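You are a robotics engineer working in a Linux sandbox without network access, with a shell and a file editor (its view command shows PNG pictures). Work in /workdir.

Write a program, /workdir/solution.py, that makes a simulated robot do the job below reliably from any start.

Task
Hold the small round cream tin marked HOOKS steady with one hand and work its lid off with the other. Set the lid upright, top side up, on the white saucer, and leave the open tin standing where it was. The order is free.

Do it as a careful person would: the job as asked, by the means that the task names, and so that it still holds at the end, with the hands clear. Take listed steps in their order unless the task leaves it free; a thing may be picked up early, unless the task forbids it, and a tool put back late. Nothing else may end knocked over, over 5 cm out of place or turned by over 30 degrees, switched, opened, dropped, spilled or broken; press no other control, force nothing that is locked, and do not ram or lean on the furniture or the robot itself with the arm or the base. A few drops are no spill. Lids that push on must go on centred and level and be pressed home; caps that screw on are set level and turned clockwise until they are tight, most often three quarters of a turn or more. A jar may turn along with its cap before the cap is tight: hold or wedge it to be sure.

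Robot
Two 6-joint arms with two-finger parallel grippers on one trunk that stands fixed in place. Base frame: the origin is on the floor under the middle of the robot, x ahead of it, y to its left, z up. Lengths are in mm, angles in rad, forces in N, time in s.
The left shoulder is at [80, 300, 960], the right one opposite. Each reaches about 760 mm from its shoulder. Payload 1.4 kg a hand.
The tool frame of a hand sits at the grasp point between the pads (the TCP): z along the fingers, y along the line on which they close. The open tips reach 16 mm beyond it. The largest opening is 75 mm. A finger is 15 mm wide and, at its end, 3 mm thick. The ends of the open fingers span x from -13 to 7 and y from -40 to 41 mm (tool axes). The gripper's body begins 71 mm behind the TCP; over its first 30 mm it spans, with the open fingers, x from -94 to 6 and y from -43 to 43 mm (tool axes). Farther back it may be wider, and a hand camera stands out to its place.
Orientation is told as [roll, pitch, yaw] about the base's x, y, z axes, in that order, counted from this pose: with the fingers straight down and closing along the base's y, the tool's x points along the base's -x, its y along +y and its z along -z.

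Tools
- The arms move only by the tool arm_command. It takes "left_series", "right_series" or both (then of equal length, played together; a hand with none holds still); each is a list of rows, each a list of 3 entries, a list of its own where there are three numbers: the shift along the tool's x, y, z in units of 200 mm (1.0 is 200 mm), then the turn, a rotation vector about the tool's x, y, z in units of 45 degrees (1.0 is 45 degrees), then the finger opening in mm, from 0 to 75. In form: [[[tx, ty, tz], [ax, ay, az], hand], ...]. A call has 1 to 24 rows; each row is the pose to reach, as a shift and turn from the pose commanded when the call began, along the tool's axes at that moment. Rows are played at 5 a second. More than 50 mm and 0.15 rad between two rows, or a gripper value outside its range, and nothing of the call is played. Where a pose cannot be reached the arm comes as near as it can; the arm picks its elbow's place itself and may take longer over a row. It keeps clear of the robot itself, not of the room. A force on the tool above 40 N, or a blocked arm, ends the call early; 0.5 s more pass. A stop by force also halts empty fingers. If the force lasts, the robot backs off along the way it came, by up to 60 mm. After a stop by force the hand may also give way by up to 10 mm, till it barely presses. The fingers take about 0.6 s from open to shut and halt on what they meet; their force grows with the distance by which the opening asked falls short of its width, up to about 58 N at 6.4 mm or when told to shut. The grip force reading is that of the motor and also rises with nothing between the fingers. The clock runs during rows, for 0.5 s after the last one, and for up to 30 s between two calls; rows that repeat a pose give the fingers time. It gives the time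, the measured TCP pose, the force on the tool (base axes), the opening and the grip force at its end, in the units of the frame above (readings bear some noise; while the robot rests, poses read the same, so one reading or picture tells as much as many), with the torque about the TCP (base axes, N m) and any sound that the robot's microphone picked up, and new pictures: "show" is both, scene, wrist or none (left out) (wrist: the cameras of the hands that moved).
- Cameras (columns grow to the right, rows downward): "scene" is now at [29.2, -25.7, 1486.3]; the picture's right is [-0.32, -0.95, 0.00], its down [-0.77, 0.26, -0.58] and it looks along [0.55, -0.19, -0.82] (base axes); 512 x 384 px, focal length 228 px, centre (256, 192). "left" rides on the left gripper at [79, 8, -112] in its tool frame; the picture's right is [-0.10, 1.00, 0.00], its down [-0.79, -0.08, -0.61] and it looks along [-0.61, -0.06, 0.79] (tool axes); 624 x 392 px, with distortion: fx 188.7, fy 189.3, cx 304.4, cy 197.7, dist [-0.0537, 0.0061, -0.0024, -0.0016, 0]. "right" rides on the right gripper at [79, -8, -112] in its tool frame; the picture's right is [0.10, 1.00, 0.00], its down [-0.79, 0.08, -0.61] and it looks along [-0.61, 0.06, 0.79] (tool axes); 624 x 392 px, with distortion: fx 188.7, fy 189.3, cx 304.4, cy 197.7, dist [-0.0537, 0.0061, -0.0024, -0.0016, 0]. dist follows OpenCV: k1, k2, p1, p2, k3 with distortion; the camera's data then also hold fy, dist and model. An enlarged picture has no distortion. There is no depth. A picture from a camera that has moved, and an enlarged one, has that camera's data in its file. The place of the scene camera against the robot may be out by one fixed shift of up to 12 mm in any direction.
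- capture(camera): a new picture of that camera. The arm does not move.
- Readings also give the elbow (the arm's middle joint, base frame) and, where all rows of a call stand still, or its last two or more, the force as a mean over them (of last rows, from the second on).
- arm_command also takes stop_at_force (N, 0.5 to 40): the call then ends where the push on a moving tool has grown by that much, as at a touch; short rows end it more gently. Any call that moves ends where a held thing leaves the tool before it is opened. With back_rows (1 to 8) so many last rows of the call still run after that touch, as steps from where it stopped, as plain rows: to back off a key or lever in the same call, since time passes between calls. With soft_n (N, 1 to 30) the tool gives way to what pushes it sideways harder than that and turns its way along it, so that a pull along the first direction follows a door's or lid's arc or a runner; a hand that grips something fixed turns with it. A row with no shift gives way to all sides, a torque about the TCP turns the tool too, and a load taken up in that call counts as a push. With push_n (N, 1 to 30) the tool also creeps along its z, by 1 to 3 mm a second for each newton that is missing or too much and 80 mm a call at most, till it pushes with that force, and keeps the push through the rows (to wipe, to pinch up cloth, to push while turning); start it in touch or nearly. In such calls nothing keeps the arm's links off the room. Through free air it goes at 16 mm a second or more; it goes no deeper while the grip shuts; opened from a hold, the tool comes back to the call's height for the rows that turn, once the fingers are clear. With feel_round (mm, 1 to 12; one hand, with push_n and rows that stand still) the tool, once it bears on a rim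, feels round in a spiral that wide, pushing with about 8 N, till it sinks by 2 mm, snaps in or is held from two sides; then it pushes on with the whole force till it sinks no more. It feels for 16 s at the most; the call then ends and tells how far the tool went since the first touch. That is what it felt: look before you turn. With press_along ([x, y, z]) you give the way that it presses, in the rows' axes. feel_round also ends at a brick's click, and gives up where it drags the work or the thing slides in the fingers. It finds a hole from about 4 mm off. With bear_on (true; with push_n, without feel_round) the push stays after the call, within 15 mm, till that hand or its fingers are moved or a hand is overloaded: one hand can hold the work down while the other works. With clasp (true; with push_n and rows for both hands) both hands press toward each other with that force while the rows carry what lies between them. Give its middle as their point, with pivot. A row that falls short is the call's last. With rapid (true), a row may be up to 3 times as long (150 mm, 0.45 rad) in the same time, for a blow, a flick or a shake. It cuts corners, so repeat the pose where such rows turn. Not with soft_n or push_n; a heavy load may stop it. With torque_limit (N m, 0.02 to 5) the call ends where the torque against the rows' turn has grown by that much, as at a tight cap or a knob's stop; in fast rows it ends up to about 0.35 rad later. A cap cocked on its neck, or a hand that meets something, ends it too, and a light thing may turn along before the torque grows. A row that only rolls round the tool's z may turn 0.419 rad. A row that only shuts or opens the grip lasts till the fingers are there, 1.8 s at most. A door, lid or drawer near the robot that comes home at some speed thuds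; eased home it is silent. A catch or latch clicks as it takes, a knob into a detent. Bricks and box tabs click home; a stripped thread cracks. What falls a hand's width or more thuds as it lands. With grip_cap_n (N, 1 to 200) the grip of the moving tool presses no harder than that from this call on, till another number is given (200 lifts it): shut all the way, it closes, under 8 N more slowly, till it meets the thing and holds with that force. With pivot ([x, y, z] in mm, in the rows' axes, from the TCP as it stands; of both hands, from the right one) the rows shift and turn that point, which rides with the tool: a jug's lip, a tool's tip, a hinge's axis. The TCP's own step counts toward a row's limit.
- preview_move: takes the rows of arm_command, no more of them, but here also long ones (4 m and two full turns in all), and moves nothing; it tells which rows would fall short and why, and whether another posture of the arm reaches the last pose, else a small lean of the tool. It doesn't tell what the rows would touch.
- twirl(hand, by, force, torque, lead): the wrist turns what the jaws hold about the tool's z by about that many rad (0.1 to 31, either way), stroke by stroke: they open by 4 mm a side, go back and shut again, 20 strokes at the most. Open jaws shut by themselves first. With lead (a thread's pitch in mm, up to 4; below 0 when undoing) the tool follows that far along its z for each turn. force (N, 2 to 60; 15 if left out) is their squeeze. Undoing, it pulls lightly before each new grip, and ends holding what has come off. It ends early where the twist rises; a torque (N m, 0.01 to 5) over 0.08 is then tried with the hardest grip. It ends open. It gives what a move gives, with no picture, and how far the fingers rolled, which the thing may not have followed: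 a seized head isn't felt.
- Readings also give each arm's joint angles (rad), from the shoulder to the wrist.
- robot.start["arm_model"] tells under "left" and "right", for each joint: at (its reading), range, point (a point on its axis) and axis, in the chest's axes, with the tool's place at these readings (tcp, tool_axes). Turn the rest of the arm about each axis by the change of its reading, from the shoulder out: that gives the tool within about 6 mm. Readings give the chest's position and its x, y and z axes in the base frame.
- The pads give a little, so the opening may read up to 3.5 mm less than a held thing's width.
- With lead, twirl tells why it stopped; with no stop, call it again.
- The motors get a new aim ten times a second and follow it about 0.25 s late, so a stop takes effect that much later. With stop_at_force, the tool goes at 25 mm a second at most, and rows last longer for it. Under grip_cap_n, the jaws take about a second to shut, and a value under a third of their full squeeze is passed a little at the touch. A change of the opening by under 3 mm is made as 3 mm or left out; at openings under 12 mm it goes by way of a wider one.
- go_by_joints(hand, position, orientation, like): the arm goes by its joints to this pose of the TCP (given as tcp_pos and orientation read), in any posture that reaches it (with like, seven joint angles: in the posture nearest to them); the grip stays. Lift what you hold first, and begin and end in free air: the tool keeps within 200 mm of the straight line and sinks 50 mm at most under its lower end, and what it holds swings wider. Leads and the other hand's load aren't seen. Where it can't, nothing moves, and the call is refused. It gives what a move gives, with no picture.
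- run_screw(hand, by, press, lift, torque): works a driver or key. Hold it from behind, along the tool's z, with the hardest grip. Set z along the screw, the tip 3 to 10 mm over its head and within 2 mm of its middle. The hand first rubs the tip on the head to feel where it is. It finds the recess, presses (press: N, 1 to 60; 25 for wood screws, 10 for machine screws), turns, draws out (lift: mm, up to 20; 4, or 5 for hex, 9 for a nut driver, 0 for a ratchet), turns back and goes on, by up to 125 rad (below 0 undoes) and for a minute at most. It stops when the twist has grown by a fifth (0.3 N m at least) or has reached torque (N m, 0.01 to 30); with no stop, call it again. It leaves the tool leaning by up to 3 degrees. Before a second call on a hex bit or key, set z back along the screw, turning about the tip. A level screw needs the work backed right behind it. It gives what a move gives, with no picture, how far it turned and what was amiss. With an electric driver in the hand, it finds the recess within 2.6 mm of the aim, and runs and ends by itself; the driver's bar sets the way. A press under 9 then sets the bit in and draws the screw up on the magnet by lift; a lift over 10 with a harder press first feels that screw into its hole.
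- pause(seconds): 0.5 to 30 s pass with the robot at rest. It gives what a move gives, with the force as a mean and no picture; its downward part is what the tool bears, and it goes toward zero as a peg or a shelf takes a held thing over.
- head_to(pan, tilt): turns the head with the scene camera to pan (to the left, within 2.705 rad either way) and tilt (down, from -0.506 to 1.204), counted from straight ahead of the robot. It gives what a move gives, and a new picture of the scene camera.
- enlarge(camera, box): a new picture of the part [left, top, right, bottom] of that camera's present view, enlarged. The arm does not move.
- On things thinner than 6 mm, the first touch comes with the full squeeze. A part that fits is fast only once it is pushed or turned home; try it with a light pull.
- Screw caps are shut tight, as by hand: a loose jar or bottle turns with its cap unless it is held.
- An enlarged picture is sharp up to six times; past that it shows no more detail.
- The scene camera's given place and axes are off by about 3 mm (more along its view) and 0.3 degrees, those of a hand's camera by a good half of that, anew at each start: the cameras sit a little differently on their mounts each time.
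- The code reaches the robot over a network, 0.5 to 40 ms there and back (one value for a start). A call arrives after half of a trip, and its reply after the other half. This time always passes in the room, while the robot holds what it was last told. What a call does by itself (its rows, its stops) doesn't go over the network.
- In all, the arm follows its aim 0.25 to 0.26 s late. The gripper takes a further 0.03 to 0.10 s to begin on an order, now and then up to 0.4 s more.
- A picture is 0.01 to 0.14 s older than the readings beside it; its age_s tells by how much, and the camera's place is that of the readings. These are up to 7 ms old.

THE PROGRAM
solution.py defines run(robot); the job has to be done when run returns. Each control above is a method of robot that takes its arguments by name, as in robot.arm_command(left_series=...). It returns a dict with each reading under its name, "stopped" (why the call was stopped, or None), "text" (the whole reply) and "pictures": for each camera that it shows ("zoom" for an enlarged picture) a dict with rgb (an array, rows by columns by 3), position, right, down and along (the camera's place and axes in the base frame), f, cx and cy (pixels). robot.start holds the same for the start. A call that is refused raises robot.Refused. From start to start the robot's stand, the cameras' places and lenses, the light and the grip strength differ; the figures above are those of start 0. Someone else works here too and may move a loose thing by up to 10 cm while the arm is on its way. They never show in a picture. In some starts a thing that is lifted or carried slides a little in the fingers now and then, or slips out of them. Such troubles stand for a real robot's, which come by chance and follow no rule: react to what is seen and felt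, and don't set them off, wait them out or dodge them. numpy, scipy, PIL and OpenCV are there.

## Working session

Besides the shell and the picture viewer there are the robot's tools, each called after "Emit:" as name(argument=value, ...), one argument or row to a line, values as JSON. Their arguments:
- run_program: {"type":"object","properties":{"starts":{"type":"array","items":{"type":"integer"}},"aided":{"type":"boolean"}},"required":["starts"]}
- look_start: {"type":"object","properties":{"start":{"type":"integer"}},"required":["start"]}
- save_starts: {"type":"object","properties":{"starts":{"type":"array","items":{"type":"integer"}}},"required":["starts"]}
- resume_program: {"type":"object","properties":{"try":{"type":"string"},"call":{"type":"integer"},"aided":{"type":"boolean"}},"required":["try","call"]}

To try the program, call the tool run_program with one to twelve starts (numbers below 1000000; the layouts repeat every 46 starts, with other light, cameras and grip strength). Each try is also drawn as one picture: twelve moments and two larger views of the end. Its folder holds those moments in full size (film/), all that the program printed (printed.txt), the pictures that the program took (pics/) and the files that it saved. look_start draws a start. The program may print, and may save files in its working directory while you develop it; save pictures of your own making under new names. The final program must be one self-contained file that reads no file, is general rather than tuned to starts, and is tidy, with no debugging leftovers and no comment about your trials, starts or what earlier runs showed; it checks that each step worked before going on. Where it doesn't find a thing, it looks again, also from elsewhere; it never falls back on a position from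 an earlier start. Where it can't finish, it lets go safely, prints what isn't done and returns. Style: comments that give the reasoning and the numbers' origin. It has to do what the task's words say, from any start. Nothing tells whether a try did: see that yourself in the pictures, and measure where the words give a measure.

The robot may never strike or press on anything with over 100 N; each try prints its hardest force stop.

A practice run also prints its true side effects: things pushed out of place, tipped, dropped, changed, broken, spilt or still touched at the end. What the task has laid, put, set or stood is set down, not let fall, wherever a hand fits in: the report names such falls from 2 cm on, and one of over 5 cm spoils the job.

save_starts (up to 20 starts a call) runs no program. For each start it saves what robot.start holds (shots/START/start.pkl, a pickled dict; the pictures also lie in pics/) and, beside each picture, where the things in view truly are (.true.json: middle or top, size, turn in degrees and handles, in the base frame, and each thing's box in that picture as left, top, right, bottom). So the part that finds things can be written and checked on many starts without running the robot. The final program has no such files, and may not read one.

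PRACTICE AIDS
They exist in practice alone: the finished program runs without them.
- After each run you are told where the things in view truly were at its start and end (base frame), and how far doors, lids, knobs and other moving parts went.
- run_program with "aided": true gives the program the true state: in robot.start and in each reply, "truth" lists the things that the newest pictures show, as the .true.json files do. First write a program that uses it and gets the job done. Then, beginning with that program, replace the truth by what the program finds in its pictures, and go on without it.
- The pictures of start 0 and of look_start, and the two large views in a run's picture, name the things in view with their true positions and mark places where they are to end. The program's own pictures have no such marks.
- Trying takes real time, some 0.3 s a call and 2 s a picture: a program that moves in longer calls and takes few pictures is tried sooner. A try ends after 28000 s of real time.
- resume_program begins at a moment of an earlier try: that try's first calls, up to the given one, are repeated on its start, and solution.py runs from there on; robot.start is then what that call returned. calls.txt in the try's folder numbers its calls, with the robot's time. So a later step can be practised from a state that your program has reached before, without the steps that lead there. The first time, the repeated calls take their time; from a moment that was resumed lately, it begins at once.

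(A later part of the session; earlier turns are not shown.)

```bash
cd /workdir && wc -l sol.py dbg.py && cat sol.py
```

```text
  720 sol.py
   71 dbg.py
  791 total
from collections import namedtuple

import cv2
import numpy as np
from scipy.optimize import least_squares, minimize
from scipy.spatial.transform import Rotation

UP = np.array([0.0, 0.0, 1.0])
BENCH_Z = 860.0
BENCH_MIDDLE = np.array([640.0, -100.0, BENCH_Z])
BENCH_HALF = (160, 340, 20)
WORK_SPOT = np.array([535.0, 20.0, BENCH_Z])

CREAM = ((0.15, -0.7), (1.0, -0.14))
WHITE = ((0.15, -0.7), (1.0, -0.32))
DARK = ((-1.5, -0.7), (0.15, -0.14))
Shape = namedtuple('Shape', 'name walls tone')
CLOSED_TIN = Shape('tin', ((35.5, 0, 42), (39, 42, 55)), CREAM)
TIN_TOP = Shape('tin', ((39, 55, 55),), CREAM)
OPEN_TIN = Shape('open tin', ((35.5, 0, 51),), DARK)
LID = Shape('lid', ((39, 0, 13),), CREAM)
SAUCER = Shape('saucer', ((70, 11.5, 15),), WHITE)
LID_SEAT = 42
SAUCER_WELL = 10

Seen = namedtuple('Seen', 'foot axis')
Grip = namedtuple('Grip', 'shape short height pitch flipped facing period forces narrowest')
PINCH_TIN = Grip(CLOSED_TIN, 10.7, 47, 29, False, 0, 360 / 14, (6, 25), 69)
PULL_LID = PINCH_TIN._replace(height=46, pitch=40, forces=(6, 25, 200), narrowest=70)
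PINCH_LID = PINCH_TIN._replace(shape=LID, short=11.5, height=8, pitch=40, forces=(4, 15))
CARRY_BODY = Grip(OPEN_TIN, -5, 43, 29, False, 22.5, 45, (25,), 63)
HOLD_BODY = Grip(CLOSED_TIN, -1, 15, 50, True, 22.5, 45, (25, 200), 63)
Stance = namedtuple('Stance', 'hand grip azimuth')
HOLDER = Stance('left', HOLD_BODY, -91)
PULLER = Stance('right', PULL_LID, 69)
WORK_LABEL = 18
HANDS = ('left', 'right')
OPEN, SHUT = 75.0, 55.0
CLOSE = (12, 12, 12)

FINGER_OUTLINE = np.array([[6, 43.6, 0], [6, 40.7, 16], [6, 37.8, 16], [-5, 37.8, 16], [-19.3, 37.8, 0]])
FRICTION = np.array([3, 8, 7, 6, 3.5, 2]) * 1e-3


class Setback(Exception):
    """A step did not work; the job goes on from a fresh look."""


# ---------------------------------------------------------------- geometry

def unit(v):
    return v / np.linalg.norm(v, axis=-1, keepdims=True)


def turn(vector):
    return Rotation.from_rotvec(vector).as_matrix()


def turn_vector(matrix):
    return Rotation.from_matrix(matrix).as_rotvec()


def heading(azimuth):
    return np.array([np.cos(np.radians(azimuth)), np.sin(np.radians(azimuth)), 0.0])


def tool_axes(azimuth, pitch, flipped=False):
    z = heading(azimuth) * np.cos(np.radians(pitch)) - UP * np.sin(np.radians(pitch))
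    y = heading(azimuth + (-90 if flipped else 90))
    return np.column_stack([np.cross(y, z), y, z])


def grip_pose(stance, thing, back=0, up=0):
    grip = stance.grip
    lean = turn(np.cross(UP, thing.axis))
    axes = lean @ tool_axes(stance.azimuth, grip.pitch, grip.flipped)
    corner = [6, 0, 16] if grip.flipped else [-5, 0, 16]
    offset = (grip.height + up) * UP - (grip.short + back) * heading(stance.azimuth)
    return thing.foot + lean @ offset - axes @ corner, axes


def apart(a, b):
    return np.linalg.norm((a - b)[..., :2], axis=-1)


# ------------------------------------------------------------------ vision

def project(picture, points):
    d = points - picture['position']
    across = np.stack([d @ picture['right'], d @ picture['down']], -1)
    return picture['f'] * across / (d @ picture['along'])[..., None] + [picture['cx'], picture['cy']]


def pixel_size(picture, point):
    return (point - picture['position']) @ picture['along'] / picture['f']


def sample(image, uv):
    grid = (uv - 0.5).astype(np.float32).reshape(-1, uv.shape[-2], 2)
    values = cv2.remap(image, grid[..., 0], grid[..., 1], cv2.INTER_LINEAR, borderMode=cv2.BORDER_REPLICATE)
    return values.reshape(uv.shape[:-1] + image.shape[2:])


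def normals(picture, points, tangents):
    uv = project(picture, points)
    return uv, unit(project(picture, points + 0.1 * tangents) - uv)[..., ::-1] * [-1, 1]


def outline(picture, shape, foot, axis, n=24):
    walls = shape.walls
    foot = foot[..., None, :]
    to_eye = picture['position'] - foot
    eye_height = to_eye @ axis
    toward = to_eye - eye_height[..., None] * axis
    distance = np.linalg.norm(toward, axis=-1)
    toward = toward / distance[..., None]
    aside = np.cross(axis, toward)
    points, tangents = [], []

    def add(radius, z, angle, upright=False):
        c, s = np.cos(angle)[..., None], np.sin(angle)[..., None]
        points.append(foot + radius * (c * toward + s * aside) + np.asarray(z)[..., None] * axis)
        tangents.append(np.broadcast_to(axis, points[-1].shape) if upright else c * aside - s * toward)

    for (radius, low, high), above in zip(walls, walls[1:] + (None,)):
        if high == low:
            continue
        limit = np.arccos(np.minimum(radius / distance, 0.99))
        add(radius, low, limit * np.linspace(-0.9, 0.9, n))
        if above:
            high = high - np.maximum(eye_height - high, 0) / distance * np.sqrt(above[0] ** 2 - radius ** 2)
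        count = max(3, n * (walls[0][2] - low) // 70)
        for side in (-1, 1):
            add(radius, low + (high - low) * np.arange(1, count + 1) / (count + 1), side * limit + np.zeros(count), True)
    add(walls[-1][0], walls[-1][2], (np.arange(2 * n) + 0.5) * np.pi / n)
    return normals(picture, np.concatenate(points, -2), np.concatenate(tangents, -2))


def colours(picture, blur):
    log = np.log(cv2.GaussianBlur(picture['rgb'].astype(np.float32), (0, 0), blur) + 12)
    return np.dstack([log.mean(2), 4 * (log[..., 0] - log[..., 1]), 2 * (log[..., 1] - log[..., 2])])


def edge_maps(picture, blur):
    image = colours(picture, blur)
    gx, gy = (cv2.Sobel(image, -1, dx, 1 - dx) * blur / 8 for dx in (1, 0))
    strength = np.stack([np.linalg.norm(gx * np.cos(a) + gy * np.sin(a), axis=2) for a in np.arange(12) * np.pi / 12])
    strength = np.maximum(strength - 1.5 * np.roll(strength, 6, 0), 0)
    return np.pad(strength / (strength + 0.03), ((0, 0), (1, 1), (1, 1)))


def top_tone(picture, shape, feet, axis):
    log = np.log(cv2.GaussianBlur(picture['rgb'].astype(np.float32), (0, 0), 1.5) + 12)
    tones = np.dstack([log.mean(2), log[..., 0] - log[..., 2]])
    wood = tones[tones[..., 1] > np.median(tones[..., 1])]
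    radius, _, top = shape.walls[-1]
    ring = np.array([np.cross(axis, heading(angle)) for angle in range(0, 360, 30)])
    face = sample(tones, project(picture, feet[:, None] + top * axis + 0.75 * radius * ring))
    return np.median(face, 1) - np.median(wood, 0)


def search(picture, shape, near, half, by_colour, avoid=None):
    pixel = pixel_size(picture, near.foot)
    grain = max(1.2 * pixel, 1.0)
    maps = edge_maps(picture, grain / pixel)
    ray = near.foot - picture['position']
    across = unit(np.cross(ray, picture['down']))
    frame = np.array([across, np.cross(unit(ray), across), unit(ray)])
    steps = 1.5 * grain, 1.5 * grain, 0.035 * np.linalg.norm(ray)
    ranges = [np.arange(-(e // s), e // s + 1) * s for e, s in zip(np.abs(frame) @ half, steps)]
    offsets = np.stack(np.meshgrid(*ranges), -1).reshape(-1, 3) @ frame
    feet = near.foot + offsets[(np.abs(offsets) <= half).all(1)]
    if avoid is not None:
        feet = feet[apart(feet, avoid) > 60]
    scores = []
    for part in np.array_split(feet, len(feet) // 4000 + 1):
        uv, normal = outline(picture, shape, part, near.axis, 12)
        direction = np.round(np.arctan2(normal[..., 1], normal[..., 0]) * 12 / np.pi).astype(int) % 12
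        pixels = np.clip(uv + 1, 0, np.array(maps.shape[:0:-1]) - 1).astype(int)
        scores.append(maps[direction, pixels[..., 1], pixels[..., 0]].mean(1))
    scores = np.concatenate(scores)
    best = np.argsort(-scores)[:3000]
    if by_colour:
        tone = top_tone(picture, shape, feet[best], near.axis)
        best = best[((tone > shape.tone[0]) & (tone < shape.tone[1])).all(1)]
    return (Seen(feet[best[0]], near.axis), scores[best[0]]) if len(best) else (near, 0.0)


def refine(picture, shape, guess, lean):
    pixel = pixel_size(picture, guess.foot)
    blur = max(0.8, 0.3 / pixel)
    image = colours(picture, blur)
    first = unit(np.cross(guess.axis, heading(0)))
    tilts = np.array([first, np.cross(guess.axis, first)])
    middle = shape.walls[-1][2] / 2

    def pose(x):
        axis = unit(guess.axis + x[3:] @ tilts)
        return Seen(guess.foot + x[:3] + middle * (guess.axis - axis), axis)

    x = np.zeros(5)
    for width in (4, 3, 2, 1.3, 1):
        window = max(width / pixel, 2.0)
        shifts, step = np.linspace(-1.5 * window, 1.5 * window, 41, retstep=True)
        uv, normal = outline(picture, shape, *pose(x))
        lines = uv[:, None] + shifts[:, None] * normal[:, None]
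        beside = max(0.5, 0.5 / pixel) * normal[:, None, ::-1] * [1, -1]
        profile = np.mean([sample(image, lines + k * beside) for k in range(-2, 3)], 0)
        slope = np.linalg.norm(np.gradient(profile, axis=1), axis=2) / step
        peak = (slope[:, 1:-1] >= slope[:, 2:]) & (slope[:, 1:-1] >= slope[:, :-2])
        merit = np.sqrt(slope[:, 1:-1]) * peak * np.exp(-0.85 * (shifts[1:-1] / window) ** 2)
        best = merit.argmax(1) + 1
        before, top, after = (slope[np.arange(len(uv)), best + k] for k in (-1, 0, 1))
        found = shifts[best] + step * (before - after) / 2 / np.minimum(before - 2 * top + after, -1e-9)
        edges = uv + found[:, None] * normal
        inside = ((uv > 2) & (uv < np.array(image.shape[1::-1]) - 2)).all(1)
        finger = profile[..., 0].min(1) < np.median(profile[:, 20, 0]) - 0.75
        weight = top * blur / (top * blur + 0.012) * (merit.max(1) > 0) * inside * ~finger
        scatter = max(0.25 * width, 0.4 * pixel)

        def misses(x):
            return ((outline(picture, shape, *pose(x))[0] - edges) * normal).sum(1) * pixel

        def cost(x):
            miss = misses(x) / scatter
            return np.r_[weight * np.sign(miss) * np.sqrt(np.log1p(miss ** 2)), x[3:] / lean]

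        x = least_squares(cost, x, x_scale=[1, 1, 1, 0.02, 0.02], max_nfev=15).x
    return pose(x), np.mean((np.abs(misses(x)) < max(0.5, 0.8 * pixel)) & (weight > 0.4))


def label_azimuth(picture, tin, azimuth):
    angles = azimuth + np.arange(-58, 58.1, 0.5)
    wall = np.array([[z * UP - 35.5 * heading(angle) for angle in angles] for z in range(10, 31)])
    grey = sample(picture['rgb'].mean(2), project(picture, tin.foot + wall @ turn(np.cross(UP, tin.axis)).T))
    ink = angles[grey.min(0) < 0.5 * grey.max(0)]
    if len(ink) < 20:
        return None
    return ink[-1] - 43.6 if ink[0] + ink[-1] < 2 * azimuth else ink[0] + 43.6


def finger_shift(picture, position, axes):
    red = np.log(cv2.GaussianBlur(picture['rgb'][..., 0].astype(np.float32), (0, 0), 1.5) + 12)
    sides = np.diff(FINGER_OUTLINE, axis=0)
    points = np.concatenate([FINGER_OUTLINE[:-1] + t * sides for t in np.linspace(0.1, 0.9, 8)])
    tangents = np.tile(sides, (8, 1))
    points = position + np.r_[points, points * [1, -1, 1]] @ axes.T
    normal = normals(picture, points, np.r_[tangents, tangents * [-1, 1, -1]] @ axes.T)[1]

    def contrast(shift):
        uv = project(picture, points + (shift @ axes.T)[..., None, :])
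        return (sample(red, uv + 2 * normal) - sample(red, uv - 2 * normal)).mean(-1)

    grid = np.stack(np.meshgrid(*[np.arange(-8, 8.1, 0.8)] * 3), -1).reshape(-1, 3)
    start = grid[contrast(grid).argmax()]
    simplex = start + np.r_[np.zeros((1, 3)), 0.5 * np.eye(3)]
    best = minimize(lambda s: -contrast(s), start, method='Nelder-Mead', options={'initial_simplex': simplex, 'xatol': 0.02})
    return best.x if -best.fun > 0.3 else np.zeros(3)


# ------------------------------------------------------------------- robot

class Rig:
    def __init__(self, robot):
        self.robot = robot
        self.reading = robot.start
        self.aim = {hand: self.pose(hand) for hand in HANDS}
        self.opening = {hand: OPEN for hand in HANDS}
        self.mount = {}
        for hand in HANDS:
            position, axes = self.pose(hand)
            camera = dict(robot.start['pictures'][hand])
            camera['position'] = camera['position'] - position
            camera.update({key: axes.T @ camera[key] for key in ('position', 'right', 'down', 'along')})
            self.mount[hand] = camera
        self.camera_error = {hand: np.zeros(3) for hand in HANDS}
        self.head = self.last_picture = robot.start['pictures']['scene']

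    def pose(self, hand):
        axes = Rotation.from_euler('xyz', self.reading[hand + '_orientation']).as_matrix() @ np.diag([-1.0, 1, -1])
        return np.array(self.reading[hand + '_tcp_pos']), axes

    def width(self, hand):
        return self.reading[hand + '_gripper_width']

    def gripping(self, hand):
        return self.opening[hand] == SHUT and self.width(hand) > SHUT + 6

    def joints(self, hand):
        return np.array(self.reading[hand + '_joint angles'])

    def kinematics(self, hand, joints):
        model = self.robot.start['arm_model'][hand]
        axes, origin = np.eye(3), np.array(self.reading['chest position'])
        hinges, points = [], []
        for hinge, point, at, angle in zip(model['axis'], model['point'], model['at'], joints):
            if any(hinge):
                hinges.append(axes @ hinge)
                points.append(axes @ point + origin)
                axes = axes @ turn(np.array(hinge) * (angle - at))
                origin = points[-1] - axes @ point
        tcp = axes @ model['tcp'] + origin
        jacobian = np.vstack([np.cross(hinges, tcp - np.array(points)).T, np.array(hinges).T])
        return tcp, axes @ np.array(model['tool_axes']).T, jacobian

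    def reaches(self, hand, position, axes):
        model = self.robot.start['arm_model'][hand]
        limits = np.array(model['range'])
        free = limits[:, 1] > limits[:, 0]
        joints = np.array(model['at'])

        def miss(angles):
            joints[free] = angles
            tcp, tool, _ = self.kinematics(hand, joints)
            return np.r_[tcp - position, 300 * turn_vector(tool @ axes.T)]

        return least_squares(miss, joints[free], bounds=limits[free].T + [[0.03], [-0.03]]).cost < 0.5

    def move(self, goals, step=30.0, hold=0, **options):
        legs = {}
        for hand, (position, axes) in goals.items():
            start, start_axes = self.aim[hand]
            legs[hand] = start, start_axes, position - start, turn_vector(axes @ start_axes.T)
        count = max(max(np.linalg.norm(leg[2]) / step, np.linalg.norm(leg[3]) / min(0.1, step / 200)) for leg in legs.values())
        shares = np.r_[np.linspace(0, 1, int(count) + 2)[1:], np.ones(hold)]
        for first in range(0, len(shares), 24):
            series = {}
            for hand, (start, start_axes, shift, swing) in legs.items():
                base, base_axes = self.aim[hand]
                poses = [(start + t * shift, turn(t * swing) @ start_axes) for t in shares[first:first + 24]]
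                series[hand + '_series'] = [[(base_axes.T @ (p - base) / 200).tolist(),
                                             (turn_vector(base_axes.T @ r) / (np.pi / 4)).tolist(),
< truncated lines 337-383 >
...ion.tolist(), orientation=orientation.tolist(),
                                          like=self.joints(hand).tolist())['stopped']
        self.reading = self.robot.pause(seconds=1.0)
        self.aim[hand] = self.pose(hand) if stopped else (position, axes)
        if stopped:
            raise Setback(f'a move ended early ({stopped})')

    def turn_head(self, pan):
        self.reading = self.robot.head_to(pan=pan, tilt=0.8)
        self.head = self.reading['pictures']['scene']

    def view(self, camera):
        if camera not in HANDS:
            return self.head
        position, axes = self.pose(camera)
        view = dict(self.mount[camera])
        view.update({key: axes @ view[key] for key in ('position', 'right', 'down', 'along')})
        view['position'] = view['position'] + position
        return view

    def picture(self, camera, middle, half):
        view = self.view(camera)
        corners = middle + np.stack(np.meshgrid(*[(-1, 1)] * 3), -1).reshape(-1, 3) * half
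        corners += np.maximum(20 - (corners - view['position']) @ view['along'], 0)[:, None] * view['along']
        size = np.array(view['rgb'].shape[1::-1])
        uv = np.clip(project(view, corners), 0, size)
        span = size * max((np.ptp(uv, axis=0) / size).max(), 1 / 6)
        corner = np.clip((uv.min(0) + uv.max(0) - span) / 2, 0, size - span)
        box = np.r_[corner, corner + span].astype(int).tolist()
        picture = self.robot.enlarge(camera=camera, box=box)['pictures']['zoom']
        if camera in HANDS:
            picture['position'] = picture['position'] - self.pose(camera)[1] @ self.camera_error[camera]
        return picture

    def calibrate(self, hand):
        position, axes = self.pose(hand)
        picture = self.picture(hand, position + axes @ [-5, 0, 8], np.abs(axes) @ [12, 46, 12])
        self.camera_error[hand] = finger_shift(picture, position, axes)

    def look(self, camera, shape, near, half=CLOSE, lean=0.003, avoid=None):
        radius, _, height = shape.walls[-1]
        extent = np.array([radius, radius, height / 2])
        picture = self.picture(camera, near.foot + UP * height / 2, 0.8 * (extent + half))
        wide = max(half) >= 30
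        axes = [turn(tilt * picture['right']) @ near.axis for tilt in ((0, -0.05, 0.05) if wide and lean > 0.01 else (0,))]
        guess, score = max((search(picture, shape, Seen(near.foot, axis), half, wide, avoid) for axis in axes),
                           key=lambda found: found[1])
        if score < (0.45 if wide else 0.37):
            return None
        if pixel_size(picture, guess.foot) > 0.8:
            picture = self.picture(camera, guess.foot + UP * height / 2, extent + 5)
        self.last_picture = picture
        return refine(picture, shape, guess, lean)[0]


# --------------------------------------------------------------------- job

class Job:
    def __init__(self, robot):
        self.rig = Rig(robot)
        self.held = {}
        self.parked = set()
        self.label = None
        self.home = self.home_hand = self.home_label = None
        self.tin_is_home = True
        self.todo = ['open the tin', 'set the lid on the saucer']

    # -- looking

    def park(self):
        for hand, side in (('right', -1), ('left', 1)):
            if hand not in self.parked:
                self.rig.jump(hand, np.array([480.0, 470 * side, BENCH_Z + 140]), tool_axes(22 * side, 70))
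                self.parked.add(hand)

    def find(self, camera, shape, middle=BENCH_MIDDLE, half=BENCH_HALF, avoid=None):
        seen = self.rig.look(camera, shape, Seen(middle, UP), half, avoid=avoid)
        if seen is None:
            return None
        ray = seen.foot - self.rig.view(camera)['position']
        return Seen(seen.foot + ray * (middle[2] - seen.foot[2]) / ray[2], UP)

    def viewpoints(self):
        for pan in (0, -0.35, 0.35):
            self.rig.turn_head(pan)
            yield 'scene'
        self.parked.discard('right')
        self.rig.jump('right', np.array([500.0, -100, BENCH_Z + 200]), tool_axes(0, 88))
        yield 'right'

    def survey(self):
        for camera in self.viewpoints():
            saucer, tin = self.find(camera, SAUCER), self.find(camera, OPEN_TIN)
            if saucer and tin:
                lid = (self.find(camera, LID, saucer.foot + SAUCER_WELL * UP, (30, 30, 15))
                       or self.find(camera, LID, avoid=tin.foot))
                if lid:
                    return saucer, tin, lid
            elif saucer:
                tin = self.find(camera, CLOSED_TIN)
                if tin:
                    return saucer, tin, None
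        raise Setback('the tin, its lid or the saucer is not to be seen')

    def expect(self, hand, shape, near, *args, **kwargs):
        seen = self.rig.look(hand, shape, near, *args, **kwargs)
        if seen is None:
            raise Setback(f'the {hand} camera does not see the {shape.name} where it should be')
        return seen

    # -- gripping

    def outward(self, hand, point):
        x, y, _ = point - self.rig.robot.start['arm_model'][hand]['point'][0]
        return np.degrees(np.arctan2(y, x))

    def reachable(self, stances, place):
        for stance in stances:
            if self.rig.reaches(stance.hand, *grip_pose(stance, place, -3, 20)):
                return stance
        raise Setback(f'no hand reaches there with the {stances[0].grip.shape.name}')

    def stance_for(self, grip, place, hands=('right', 'left')):
        return self.reachable([Stance(hand, grip, self.outward(hand, place.foot)) for hand in hands], place)

    def square_up(self, stance, thing, swing):
        grip = stance.grip
        if grip.flipped:
            return stance
        self.label = None if grip.shape is LID else label_azimuth(self.rig.last_picture, thing, stance.azimuth)
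        if self.label is None:
            azimuths = [stance.azimuth + swing, stance.azimuth]
        else:
            azimuths = self.label + grip.facing + grip.period * np.arange(-5, 6)
            azimuths = sorted(azimuths, key=lambda azimuth: abs(azimuth - stance.azimuth))[:2]
        return self.reachable([stance._replace(azimuth=azimuth) for azimuth in azimuths], thing)

    def close_in(self, stance, shape, thing):
        rig, hand = self.rig, stance.hand
        for gaps in ((12, 6), (2.5, 0, 0), (0,), (0,), (0,)):
            for gap in gaps:
                rig.nudge(hand, *grip_pose(stance, thing, gap))
            thing = self.expect(hand, shape, thing)
            miss = grip_pose(stance, thing)[0] - rig.pose(hand)[0]
            if (np.abs([heading(stance.azimuth), heading(stance.azimuth + 90), UP] @ miss) < (1.4, 1.2, 2.5)).all():
                break
        return thing

    def squeeze(self, stance):
        for force in stance.grip.forces:
            self.rig.set_jaws(stance.hand, SHUT, force)
            if self.rig.width(stance.hand) < stance.grip.narrowest:
                return False
        return True

    def take(self, stance, thing):
        rig, hand, grip = self.rig, stance.hand, stance.grip
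        self.parked.discard(hand)
        first = grip._replace(pitch=np.clip(grip.pitch, 36, 44), short=82, height=max(grip.height + 62, 90))
        rig.jump(hand, *grip_pose(stance._replace(grip=first), thing))
        thing = self.expect(hand, grip.shape, thing, (45, 45, 30), 0.1)
        rig.go(hand, *grip_pose(stance, thing, 50, 28))
        thing = self.expect(hand, grip.shape, thing, lean=0.1)
        shape = TIN_TOP if grip.flipped else grip.shape
        for swing in (0, 0, 9, -9):
            trial = self.square_up(stance, thing, swing)
            rig.go(hand, *grip_pose(trial, thing, 20, 4), tolerance=3)
            thing = self.expect(hand, shape, thing)
            if self.home is None:
                self.home, self.home_hand, self.home_label = thing, hand, self.label
            thing = self.close_in(trial, shape, thing)
            if self.squeeze(trial):
                thing = self.expect(hand, shape, thing)
                position, axes = rig.pose(hand)
                self.held[hand] = Seen(axes.T @ (thing.foot - position), axes.T @ thing.axis)
                return trial, thing
            rig.set_jaws(hand, OPEN)
            rig.go(hand, *grip_pose(trial, thing, 22, 8))
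            thing = self.expect(hand, shape, thing, (28, 28, 6))
        raise Setback(f'the {hand} hand gets no firm grip on the {shape.name}')

    # -- carrying

    def carry_to(self, stance, place, above, step):
        axes = grip_pose(stance, place)[1]
        pose = place.foot - axes @ self.held[stance.hand].foot, axes
        self.rig.go(stance.hand, pose[0] + above * UP, axes, step)
        if not self.rig.gripping(stance.hand):
            raise Setback(f'the load has slipped out of the {stance.hand} hand')
        return pose

    def lower(self, hand, rest):
        rig, stalled = self.rig, 0
        for _ in range(28):
            before = rig.pose(hand)[0][2]
            rig.strain({hand: -4}, {hand: rest})
            now = rig.pose(hand)[0][2]
            stalled = stalled + 1 if before - now < 1.2 else 0
            if stalled >= (3 if now < rest[0][2] + 6 else 7):
                return
        raise Setback('found nothing to set the load on')

    def back_off(self, hand, back, up, step):
        position, axes = self.rig.aim[hand]
        way = -unit(axes[:, 2] * [1, 1, 0])
        flatter = turn(max(0, -axes[2, 2] - 0.68) * 1.5 * np.cross(UP, way) * (up > 30))
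        self.rig.insist(hand, (position + back * way + up * UP, flatter @ axes), step)

    def unhand(self, hand):
        self.rig.insist(hand, self.rig.pose(hand), 6)
        self.rig.set_jaws(hand, OPEN)
        self.back_off(hand, 34, 16, 8)

    def set_down(self, stance, place):
        rig, hand = self.rig, stance.hand
        for again in range(4):
            self.lower(hand, self.carry_to(stance, place, 8, 6))
            if again:
                rig.set_jaws(hand, OPEN)
                rig.set_jaws(hand, SHUT)
            self.unhand(hand)
            if stance.grip.short < 0:
                break
            rig.set_jaws(hand, SHUT, 10)
            if not rig.gripping(hand):
                rig.set_jaws(hand, OPEN)
                break
        else:
            raise Setback('the load sticks between the fingers')
        self.back_off(hand, 46, 49, 20)

    def carry_tin(self, stance, tin, place, label):
        self.tin_is_home = False
        outward = self.outward(stance.hand, place.foot)
        wanted = outward if None in (label, self.label) else stance.azimuth + label - self.label
        turned = self.reachable([stance._replace(azimuth=a) for a in np.linspace(wanted, outward, 5)], place)
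        self.carry_to(stance, tin, 16, 6)
        self.carry_to(turned, place, 16, 12)
        self.set_down(turned, place)
        tin = self.expect(stance.hand, stance.grip.shape, place, (30, 30, 20))
        self.tin_is_home = apart(tin.foot, self.home.foot) < 10

    def lay_lid(self, hand, saucer, bench):
        saucer = Seen(np.r_[saucer.foot[:2], bench.foot[2]], bench.axis)
        for _ in range(3):
            stance = self.stance_for(PINCH_LID, saucer, [hand])
            self.carry_to(stance, saucer, 52, 18)
            expected, saucer = saucer, self.expect(hand, SAUCER, saucer, (125, 125, 20), 0.03)
            if apart(saucer.foot, expected.foot) < 25:
                break
        self.set_down(stance, Seen(saucer.foot + SAUCER_WELL * UP, saucer.axis))

    def pull_lid(self):
        rig = self.rig
        rest = {hand: rig.pose(hand) for hand in HANDS}
        for _ in range(24):
            rig.strain({'left': -7, 'right': 7}, rest)
            parted = (rig.pose('right')[0] - rest['right'][0] - rig.pose('left')[0] + rest['left'][0])[2]
            if parted > 12:
                break
        else:
            raise Setback('the lid does not give')
        rig.move({'left': rest['left'], 'right': (rest['right'][0] + 26 * UP, rest['right'][1])}, 10)
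        if not rig.gripping('left'):
            raise Setback('the tin has slipped out of the left hand')
        foot, axis = self.held['right']
        self.held['right'] = Seen(foot + LID_SEAT * axis, axis)

    # -- the steps

    def fetch_tin(self, tin):
        stance, tin = self.take(self.stance_for(PINCH_TIN, tin), tin)
        self.carry_tin(stance, tin, Seen(np.r_[WORK_SPOT[:2], tin.foot[2]], tin.axis), WORK_LABEL)

    def open_tin(self, tin, saucer):
        self.take(HOLDER, tin)
        stance, tin = self.take(PULLER, tin)
        self.pull_lid()
        self.carry_to(stance, Seen(tin.foot + 85 * heading(HOLDER.azimuth), tin.axis), LID_SEAT + 24, 16)
        self.lay_lid(stance.hand, saucer, tin)
        self.release('left')

    def move_lid(self, lid, saucer):
        stance, lid = self.take(self.stance_for(PINCH_LID, lid), lid)
        self.carry_to(stance, lid, 30, 8)
        self.lay_lid(stance.hand, saucer, lid)

    def return_tin(self, tin):
        stance, tin = self.take(self.stance_for(CARRY_BODY, tin, [self.home_hand]), tin)
        self.carry_tin(stance, tin, self.home, self.home_label)

    def release(self, hand):
        self.unhand(hand)
        self.back_off(hand, 46, 49, 20)

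    def let_go(self):
        rig = self.rig
        for hand in sorted(set(HANDS) - self.parked, key=lambda h: (rig.gripping(h), h == 'left')):
            if rig.gripping(hand):
                position, axes = rig.pose(hand)
                try:
                    self.lower(hand, (position - 100 * UP, axes))
                except Setback:
                    pass
            self.release(hand)

    def next_step(self):
        self.park()
        saucer, tin, lid = self.survey()
        undone = {'open the tin': lid is None,
                  'set the lid on the saucer': lid is None or apart(lid.foot, saucer.foot) > 27,
                  'put the tin back': self.home is not None and (not self.tin_is_home or apart(tin.foot, self.home.foot) > 45)}
        self.todo = [part for part in undone if undone[part]]
        if undone['open the tin'] and apart(tin.foot, WORK_SPOT) > 30:
            self.fetch_tin(tin)
        elif undone['open the tin']:
            self.open_tin(tin, saucer)
        elif undone['set the lid on the saucer']:
            self.move_lid(lid, saucer)
        elif undone['put the tin back']:
            self.return_tin(tin)

    def run(self):
        self.park()
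        for hand in HANDS:
            self.rig.calibrate(hand)
        setbacks = 0
        for _ in range(16):
            try:
                self.next_step()
                setbacks = 0
            except (Setback, self.rig.robot.Refused) as trouble:
                print('setback:', trouble)
                self.let_go()
                setbacks += 1
            if not self.todo or setbacks == 4:
                break
        print('not done: ' + ', '.join(self.todo) if self.todo else 'done')


def run(robot):
    Job(robot).run()
```

```bash
cd /workdir && cat dbg.py && cat lg.sh && ls runs | tail -20
```

```text
# ---- debugging hooks
import pickle, traceback
np.set_printoptions(precision=1,suppress=True,linewidth=200)
LOG=open('log.txt','w'); SHOTS=[]; STATE={}
def L(*a): print(*a,file=LOG); LOG.flush()
NAMES={v:k for k,v in list(globals().items()) if k in('CLOSED_TIN','OPEN_TIN','LID','TIN_TOP','SAUCER')}
class Spy:
    def __init__(s,r): s.r=r; s.start=r.start; s.Refused=r.Refused; s.n=0
    def __getattr__(s,k):
        def f(**kw):
            r=getattr(s.r,k)(**kw); s.n+=1; STATE['n']=s.n
            if 'time' in r: STATE['t']=r['time']
            if k=='enlarge': STATE['truth']=r.get('truth')
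            x=[l for l in r['text'].split('\n') if not l.startswith(('left_','right_','chest','head pan','time:','left joints','right joints'))]
            if k in('arm_command','go_by_joints') and (x or r['stopped']): L('   !!',s.n,STATE.get('t'),r['stopped'],x)
            return r
        return f
def tru():
    return ' '.join(f"{t['name'][-6:]}{np.array(t['centre'])}y{t['yaw']:.0f}t{t['tilt']}" for t in STATE.get('truth') or [] if 'tin' in t['name'] or 'saucer' in t['name'])
def st(r,h):
    p,R=r.pose(h); c,Rc=r.aim[h]
    return f"{h[0]} p={p} p-aim={p-c} rot={np.degrees(turn_vector(R@Rc.T))} F={np.array(r.reading[h+'_contact_force'])} w={r.width(h)} g={r.reading[h+'_grasp_force']}"
def wrap(o,name,after,before=None):
    f=o[name] if isinstance(o,dict) else getattr(o,name)
    def g(*a,**k):
        n=STATE.get('n',0)
        if before: before(*a,**k)
        try: r=f(*a,**k)
        except Setback as e: L('   xx',name,e); raise
        STATE['dn']=STATE.get('n',0)-n; after(r,*a,**k); return r
    if isinstance(o,dict): o[name]=g
    else: setattr(o,name,g)
def keep(r,pic,shape,guess,lean):
    SHOTS.append(dict(name=NAMES[shape],pic=pic,guess=tuple(guess),seen=tuple(r[0]),share=r[1],truth=STATE.get('truth'),t=STATE.get('t'),n=STATE['n'],search=STATE.get('search')))
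    STATE['fit']=f"#{len(SHOTS)-1} {NAMES[shape]} {r[0].foot} ax{np.degrees(r[0].axis[:2])} q={r[1]:.2f}"
def keeps(r,pic,shape,near,half,by_colour,avoid=None):
    q=STATE.get('search')
    if q and q['pic'] is pic and q['score']>r[1]: return
    STATE['search']=dict(pic=pic,near=tuple(near),half=half,score=r[1]); STATE['fit']=f"{NAMES[shape]} {r[0].foot}"
    if r[1]<(.45 if by_colour else .37) and (shape is not OPEN_TIN or pic['position'][2]<1300): keep((r[0],0),pic,shape,near,0)
wrap(globals(),'refine',keep); wrap(globals(),'search',keeps)
wrap(Rig,'look',lambda r,s,cam,*a,**k: L('  look',STATE['n'],cam,STATE.get('fit'),f"sc={STATE['search']['score']:.2f}",(GEO(s,cam,r) if cam!='scene' else '') if r else 'NONE','|',tru()))
wrap(Rig,'go',lambda r,s,h,p,R,*a,**k: L('  go',STATE['n'],STATE['t'],f"n={STATE['dn']} err={p-s.pose(h)[0]} {np.degrees(turn_vector(R@s.pose(h)[1].T))}",st(s,h)))
wrap(Rig,'jump',lambda r,s,h,*a: L('  jump',STATE['n'],st(s,h)))
wrap(Rig,'set_jaws',lambda r,s,h,*a: L('  jaws',STATE['n'],a,st(s,h)))
wrap(Rig,'calibrate',lambda r,s,h: L('calib',h,s.camera_error[h]))
def mv(r,s,goals,*a,**k):
    if STATE.get('v'): L('    mv',STATE['n'],' | '.join(st(s,h) for h in goals))
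wrap(Rig,'move',mv)
def GEO(rig,h,thing):
    p,R=rig.pose(h); t=p+R@([6,0,16] if R[2,0]>0 else [-5,0,16]); f,a=thing; u=unit(R[:,2]-a*(R[:,2]@a))
    return f's={(f-t)@u:.1f} side={(f-t)@np.cross(a,u):.1f} h={(t-f)@a:.1f} th={-np.degrees(np.arcsin(R[:,2]@a)):.1f} roll={np.degrees(np.arcsin(R[:,1]@a)):.1f} w={rig.width(h)}'
wrap(Job,'take',lambda r,s,*a: L('  held',r[0].hand,f'az={r[0].azimuth:.0f}',GEO(s.rig,r[0].hand,r[1])))
for nm in ('take','set_down','pull_lid','release','lay_lid','carry_to','park','let_go','lower','fetch_tin','open_tin','move_lid','return_tin'):
    def b(*a,nm=nm,**k): L(nm.upper(),STATE.get('n'),STATE.get('t'),[round(float(x.azimuth)) for x in a[1:] if isinstance(x,Stance)]); STATE['v']=nm in('pull_lid','lower')
    def af(r,s,*a,nm=nm,**k):
        STATE['v']=False
        if nm=='pull_lid': print('pull calls',STATE['dn'])
    wrap(Job,nm,af,b)
def sq(r,s,st_):
    h=st_.hand; L('  SQ',h,NAMES[st_.grip.shape],r,s.rig.width(h))
    if not r: print('regrip',h,NAMES[st_.grip.shape],s.rig.width(h))
wrap(Job,'squeeze',sq)
wrap(globals(),'label_azimuth',lambda r,p,t,a: L('  label',r,a))
wrap(Job,'close_in',lambda r,s,st_,*a: L('  CLOSE',f'az={st_.azimuth:.1f} n={STATE["dn"]}',GEO(s.rig,st_.hand,r)))
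_run=run
def run(robot):
    try: _run(Spy(robot))
    except Exception as e: L(traceback.format_exc()); print('EXC',repr(e))
    finally: pickle.dump(SHOTS,open('shots.pkl','wb'))
#!/bin/bash
# short view of a log: lg.sh RUN [from] [to]
sed -n "${2:-1},${3:-9999}p" runs/$1/log.txt | grep -v "look [0-9]* scene\|^  jump\|^PARK" | sed -e 's/ saucer\[[^]]*\]y-*[0-9]*t[0-9]*//' -e 's/p=\[[^]]*\] p-aim/pa/' -e 's/rot=\[[^]]*\] //' -e 's/CLOSED_TIN/CT/' -e 's/  */ /g' | cut -c1-${W:-230}
024_start7
025_start1
025_start14
025_start15
025_start2
025_start3
025_start5
026_start1
026_start2
027_start3
027_start4
027_start5
028_start14
028_start17
028_start18
028_start19
028_start2
028_start20
028_start21
028_start5
```

```bash
cd /workdir && sed -n 330,392p sol.py
```

```text
                poses = [(start + t * shift, turn(t * swing) @ start_axes) for t in shares[first:first + 24]]
                series[hand + '_series'] = [[(base_axes.T @ (p - base) / 200).tolist(),
                                             (turn_vector(base_axes.T @ r) / (np.pi / 4)).tolist(),
                                             self.opening[hand]] for p, r in poses]
                self.aim[hand] = poses[-1]
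            self.reading = self.robot.arm_command(**series, **options)
            if self.reading['stopped'] or 'out of reach' in self.reading['text']:
                self.aim.update({hand: self.pose(hand) for hand in goals})
                raise Setback(f"a move ended early ({self.reading['stopped'] or 'out of reach'})")

    def insist(self, hand, pose, *args, **options):
        for _ in range(3):
            try:
                return self.move({hand: pose}, *args, **options)
            except Setback:
                pass

    def set_jaws(self, hand, opening, force=200):
        self.opening[hand] = opening
        self.insist(hand, self.aim[hand], hold=5, grip_cap_n=force)

    def nudge(self, hand, position, axes):
        (now, now_axes), (aim, aim_axes) = self.pose(hand), self.aim[hand]
        jacobian = self.kinematics(hand, self.joints(hand))[2]
        missing = np.linalg.solve(jacobian, np.r_[position - now, turn_vector(axes @ now_axes.T)])
        lead = np.linalg.solve(jacobian, np.r_[aim - now, turn_vector(aim_axes @ now_axes.T)])
        matters = np.abs(missing) * np.maximum(np.linalg.norm(jacobian[:3], axis=0), 100) > 0.5
        stuck = matters & (np.sign(missing) * lead < 0.5 * FRICTION)
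        change = jacobian @ (missing + np.where(stuck, np.sign(missing) * 0.7 * FRICTION, lead))
        self.move({hand: (now + change[:3], turn(change[3:]) @ now_axes)})

    def go(self, hand, position, axes, step=12.0, tolerance=4.0):
        self.move({hand: (position, axes)}, step)
        for _ in range(5):
            now, now_axes = self.pose(hand)
            if np.linalg.norm(np.r_[position - now, 50 * turn_vector(axes @ now_axes.T)]) < tolerance:
                break
            self.nudge(hand, position, axes)

    def strain(self, rises, rest):
        goals = {}
        for hand, rise in rises.items():
            (now, now_axes), (aim, aim_axes) = self.pose(hand), self.aim[hand]
            drift = (rest[hand][0] - now) * [1, 1, 0]
            goals[hand] = aim + 0.8 * drift + rise * UP, turn(0.8 * turn_vector(rest[hand][1] @ now_axes.T)) @ aim_axes
        self.move(goals, 8)

    def jump(self, hand, position, axes):
        orientation = Rotation.from_matrix(axes @ np.diag([-1.0, 1, -1])).as_euler('xyz')
        stopped = self.robot.go_by_joints(hand=hand, position=position.tolist(), orientation=orientation.tolist(),
                                          like=self.joints(hand).tolist())['stopped']
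        self.reading = self.robot.pause(seconds=1.0)
        self.aim[hand] = self.pose(hand) if stopped else (position, axes)
        if stopped:
            raise Setback(f'a move ended early ({stopped})')

    def turn_head(self, pan):
        self.reading = self.robot.head_to(pan=pan, tilt=0.8)
        self.head = self.reading['pictures']['scene']

    def view(self, camera):
        if camera not in HANDS:
            return self.head
```

```bash
cd /workdir && grep -n "^[A-Z]" runs/028_start18/log.txt | head -80; grep -n "PULL_LID" runs/028_start18/log.txt
```

```text
1:PARK None None []
6:PARK 6 5.4 []
10:FETCH_TIN 12 6.8 []
11:TAKE 12 6.8 [26]
27:CARRY_TO 31 25.2 [24]
29:CARRY_TO 34 28.4 [44]
31:SET_DOWN 36 32.2 [44]
32:CARRY_TO 36 32.2 [44]
34:LOWER 37 33.5 []
44:PARK 49 47.7 []
49:OPEN_TIN 57 52.1 []
50:TAKE 57 52.1 [-91]
65:TAKE 77 72.0 [69]
82:PULL_LID 97 90.7 []
92:CARRY_TO 105 97.9 [71]
94:LAY_LID 108 101.2 []
95:CARRY_TO 108 101.2 [9]
98:SET_DOWN 112 104.9 [9]
99:CARRY_TO 112 104.9 [9]
101:LOWER 114 111.0 []
109:CARRY_TO 123 121.1 [9]
111:LOWER 124 122.8 []
120:CARRY_TO 134 136.1 [9]
122:LOWER 135 137.9 []
132:CARRY_TO 146 151.6 [9]
134:LOWER 147 153.4 []
147:LET_GO 158 167.2 []
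148:LOWER 158 167.2 []
157:RELEASE 166 173.1 []
159:LOWER 170 179.1 []
167:RELEASE 177 184.3 []
169:PARK 181 191.1 []
184:LET_GO 206 204.1 []
185:RELEASE 206 204.1 []
187:PARK 210 211.0 []
201:LET_GO 233 221.2 []
202:RELEASE 233 221.2 []
204:PARK 237 228.2 []
218:LET_GO 260 238.3 []
219:RELEASE 260 238.3 []
82:PULL_LID 97 90.7 []
```

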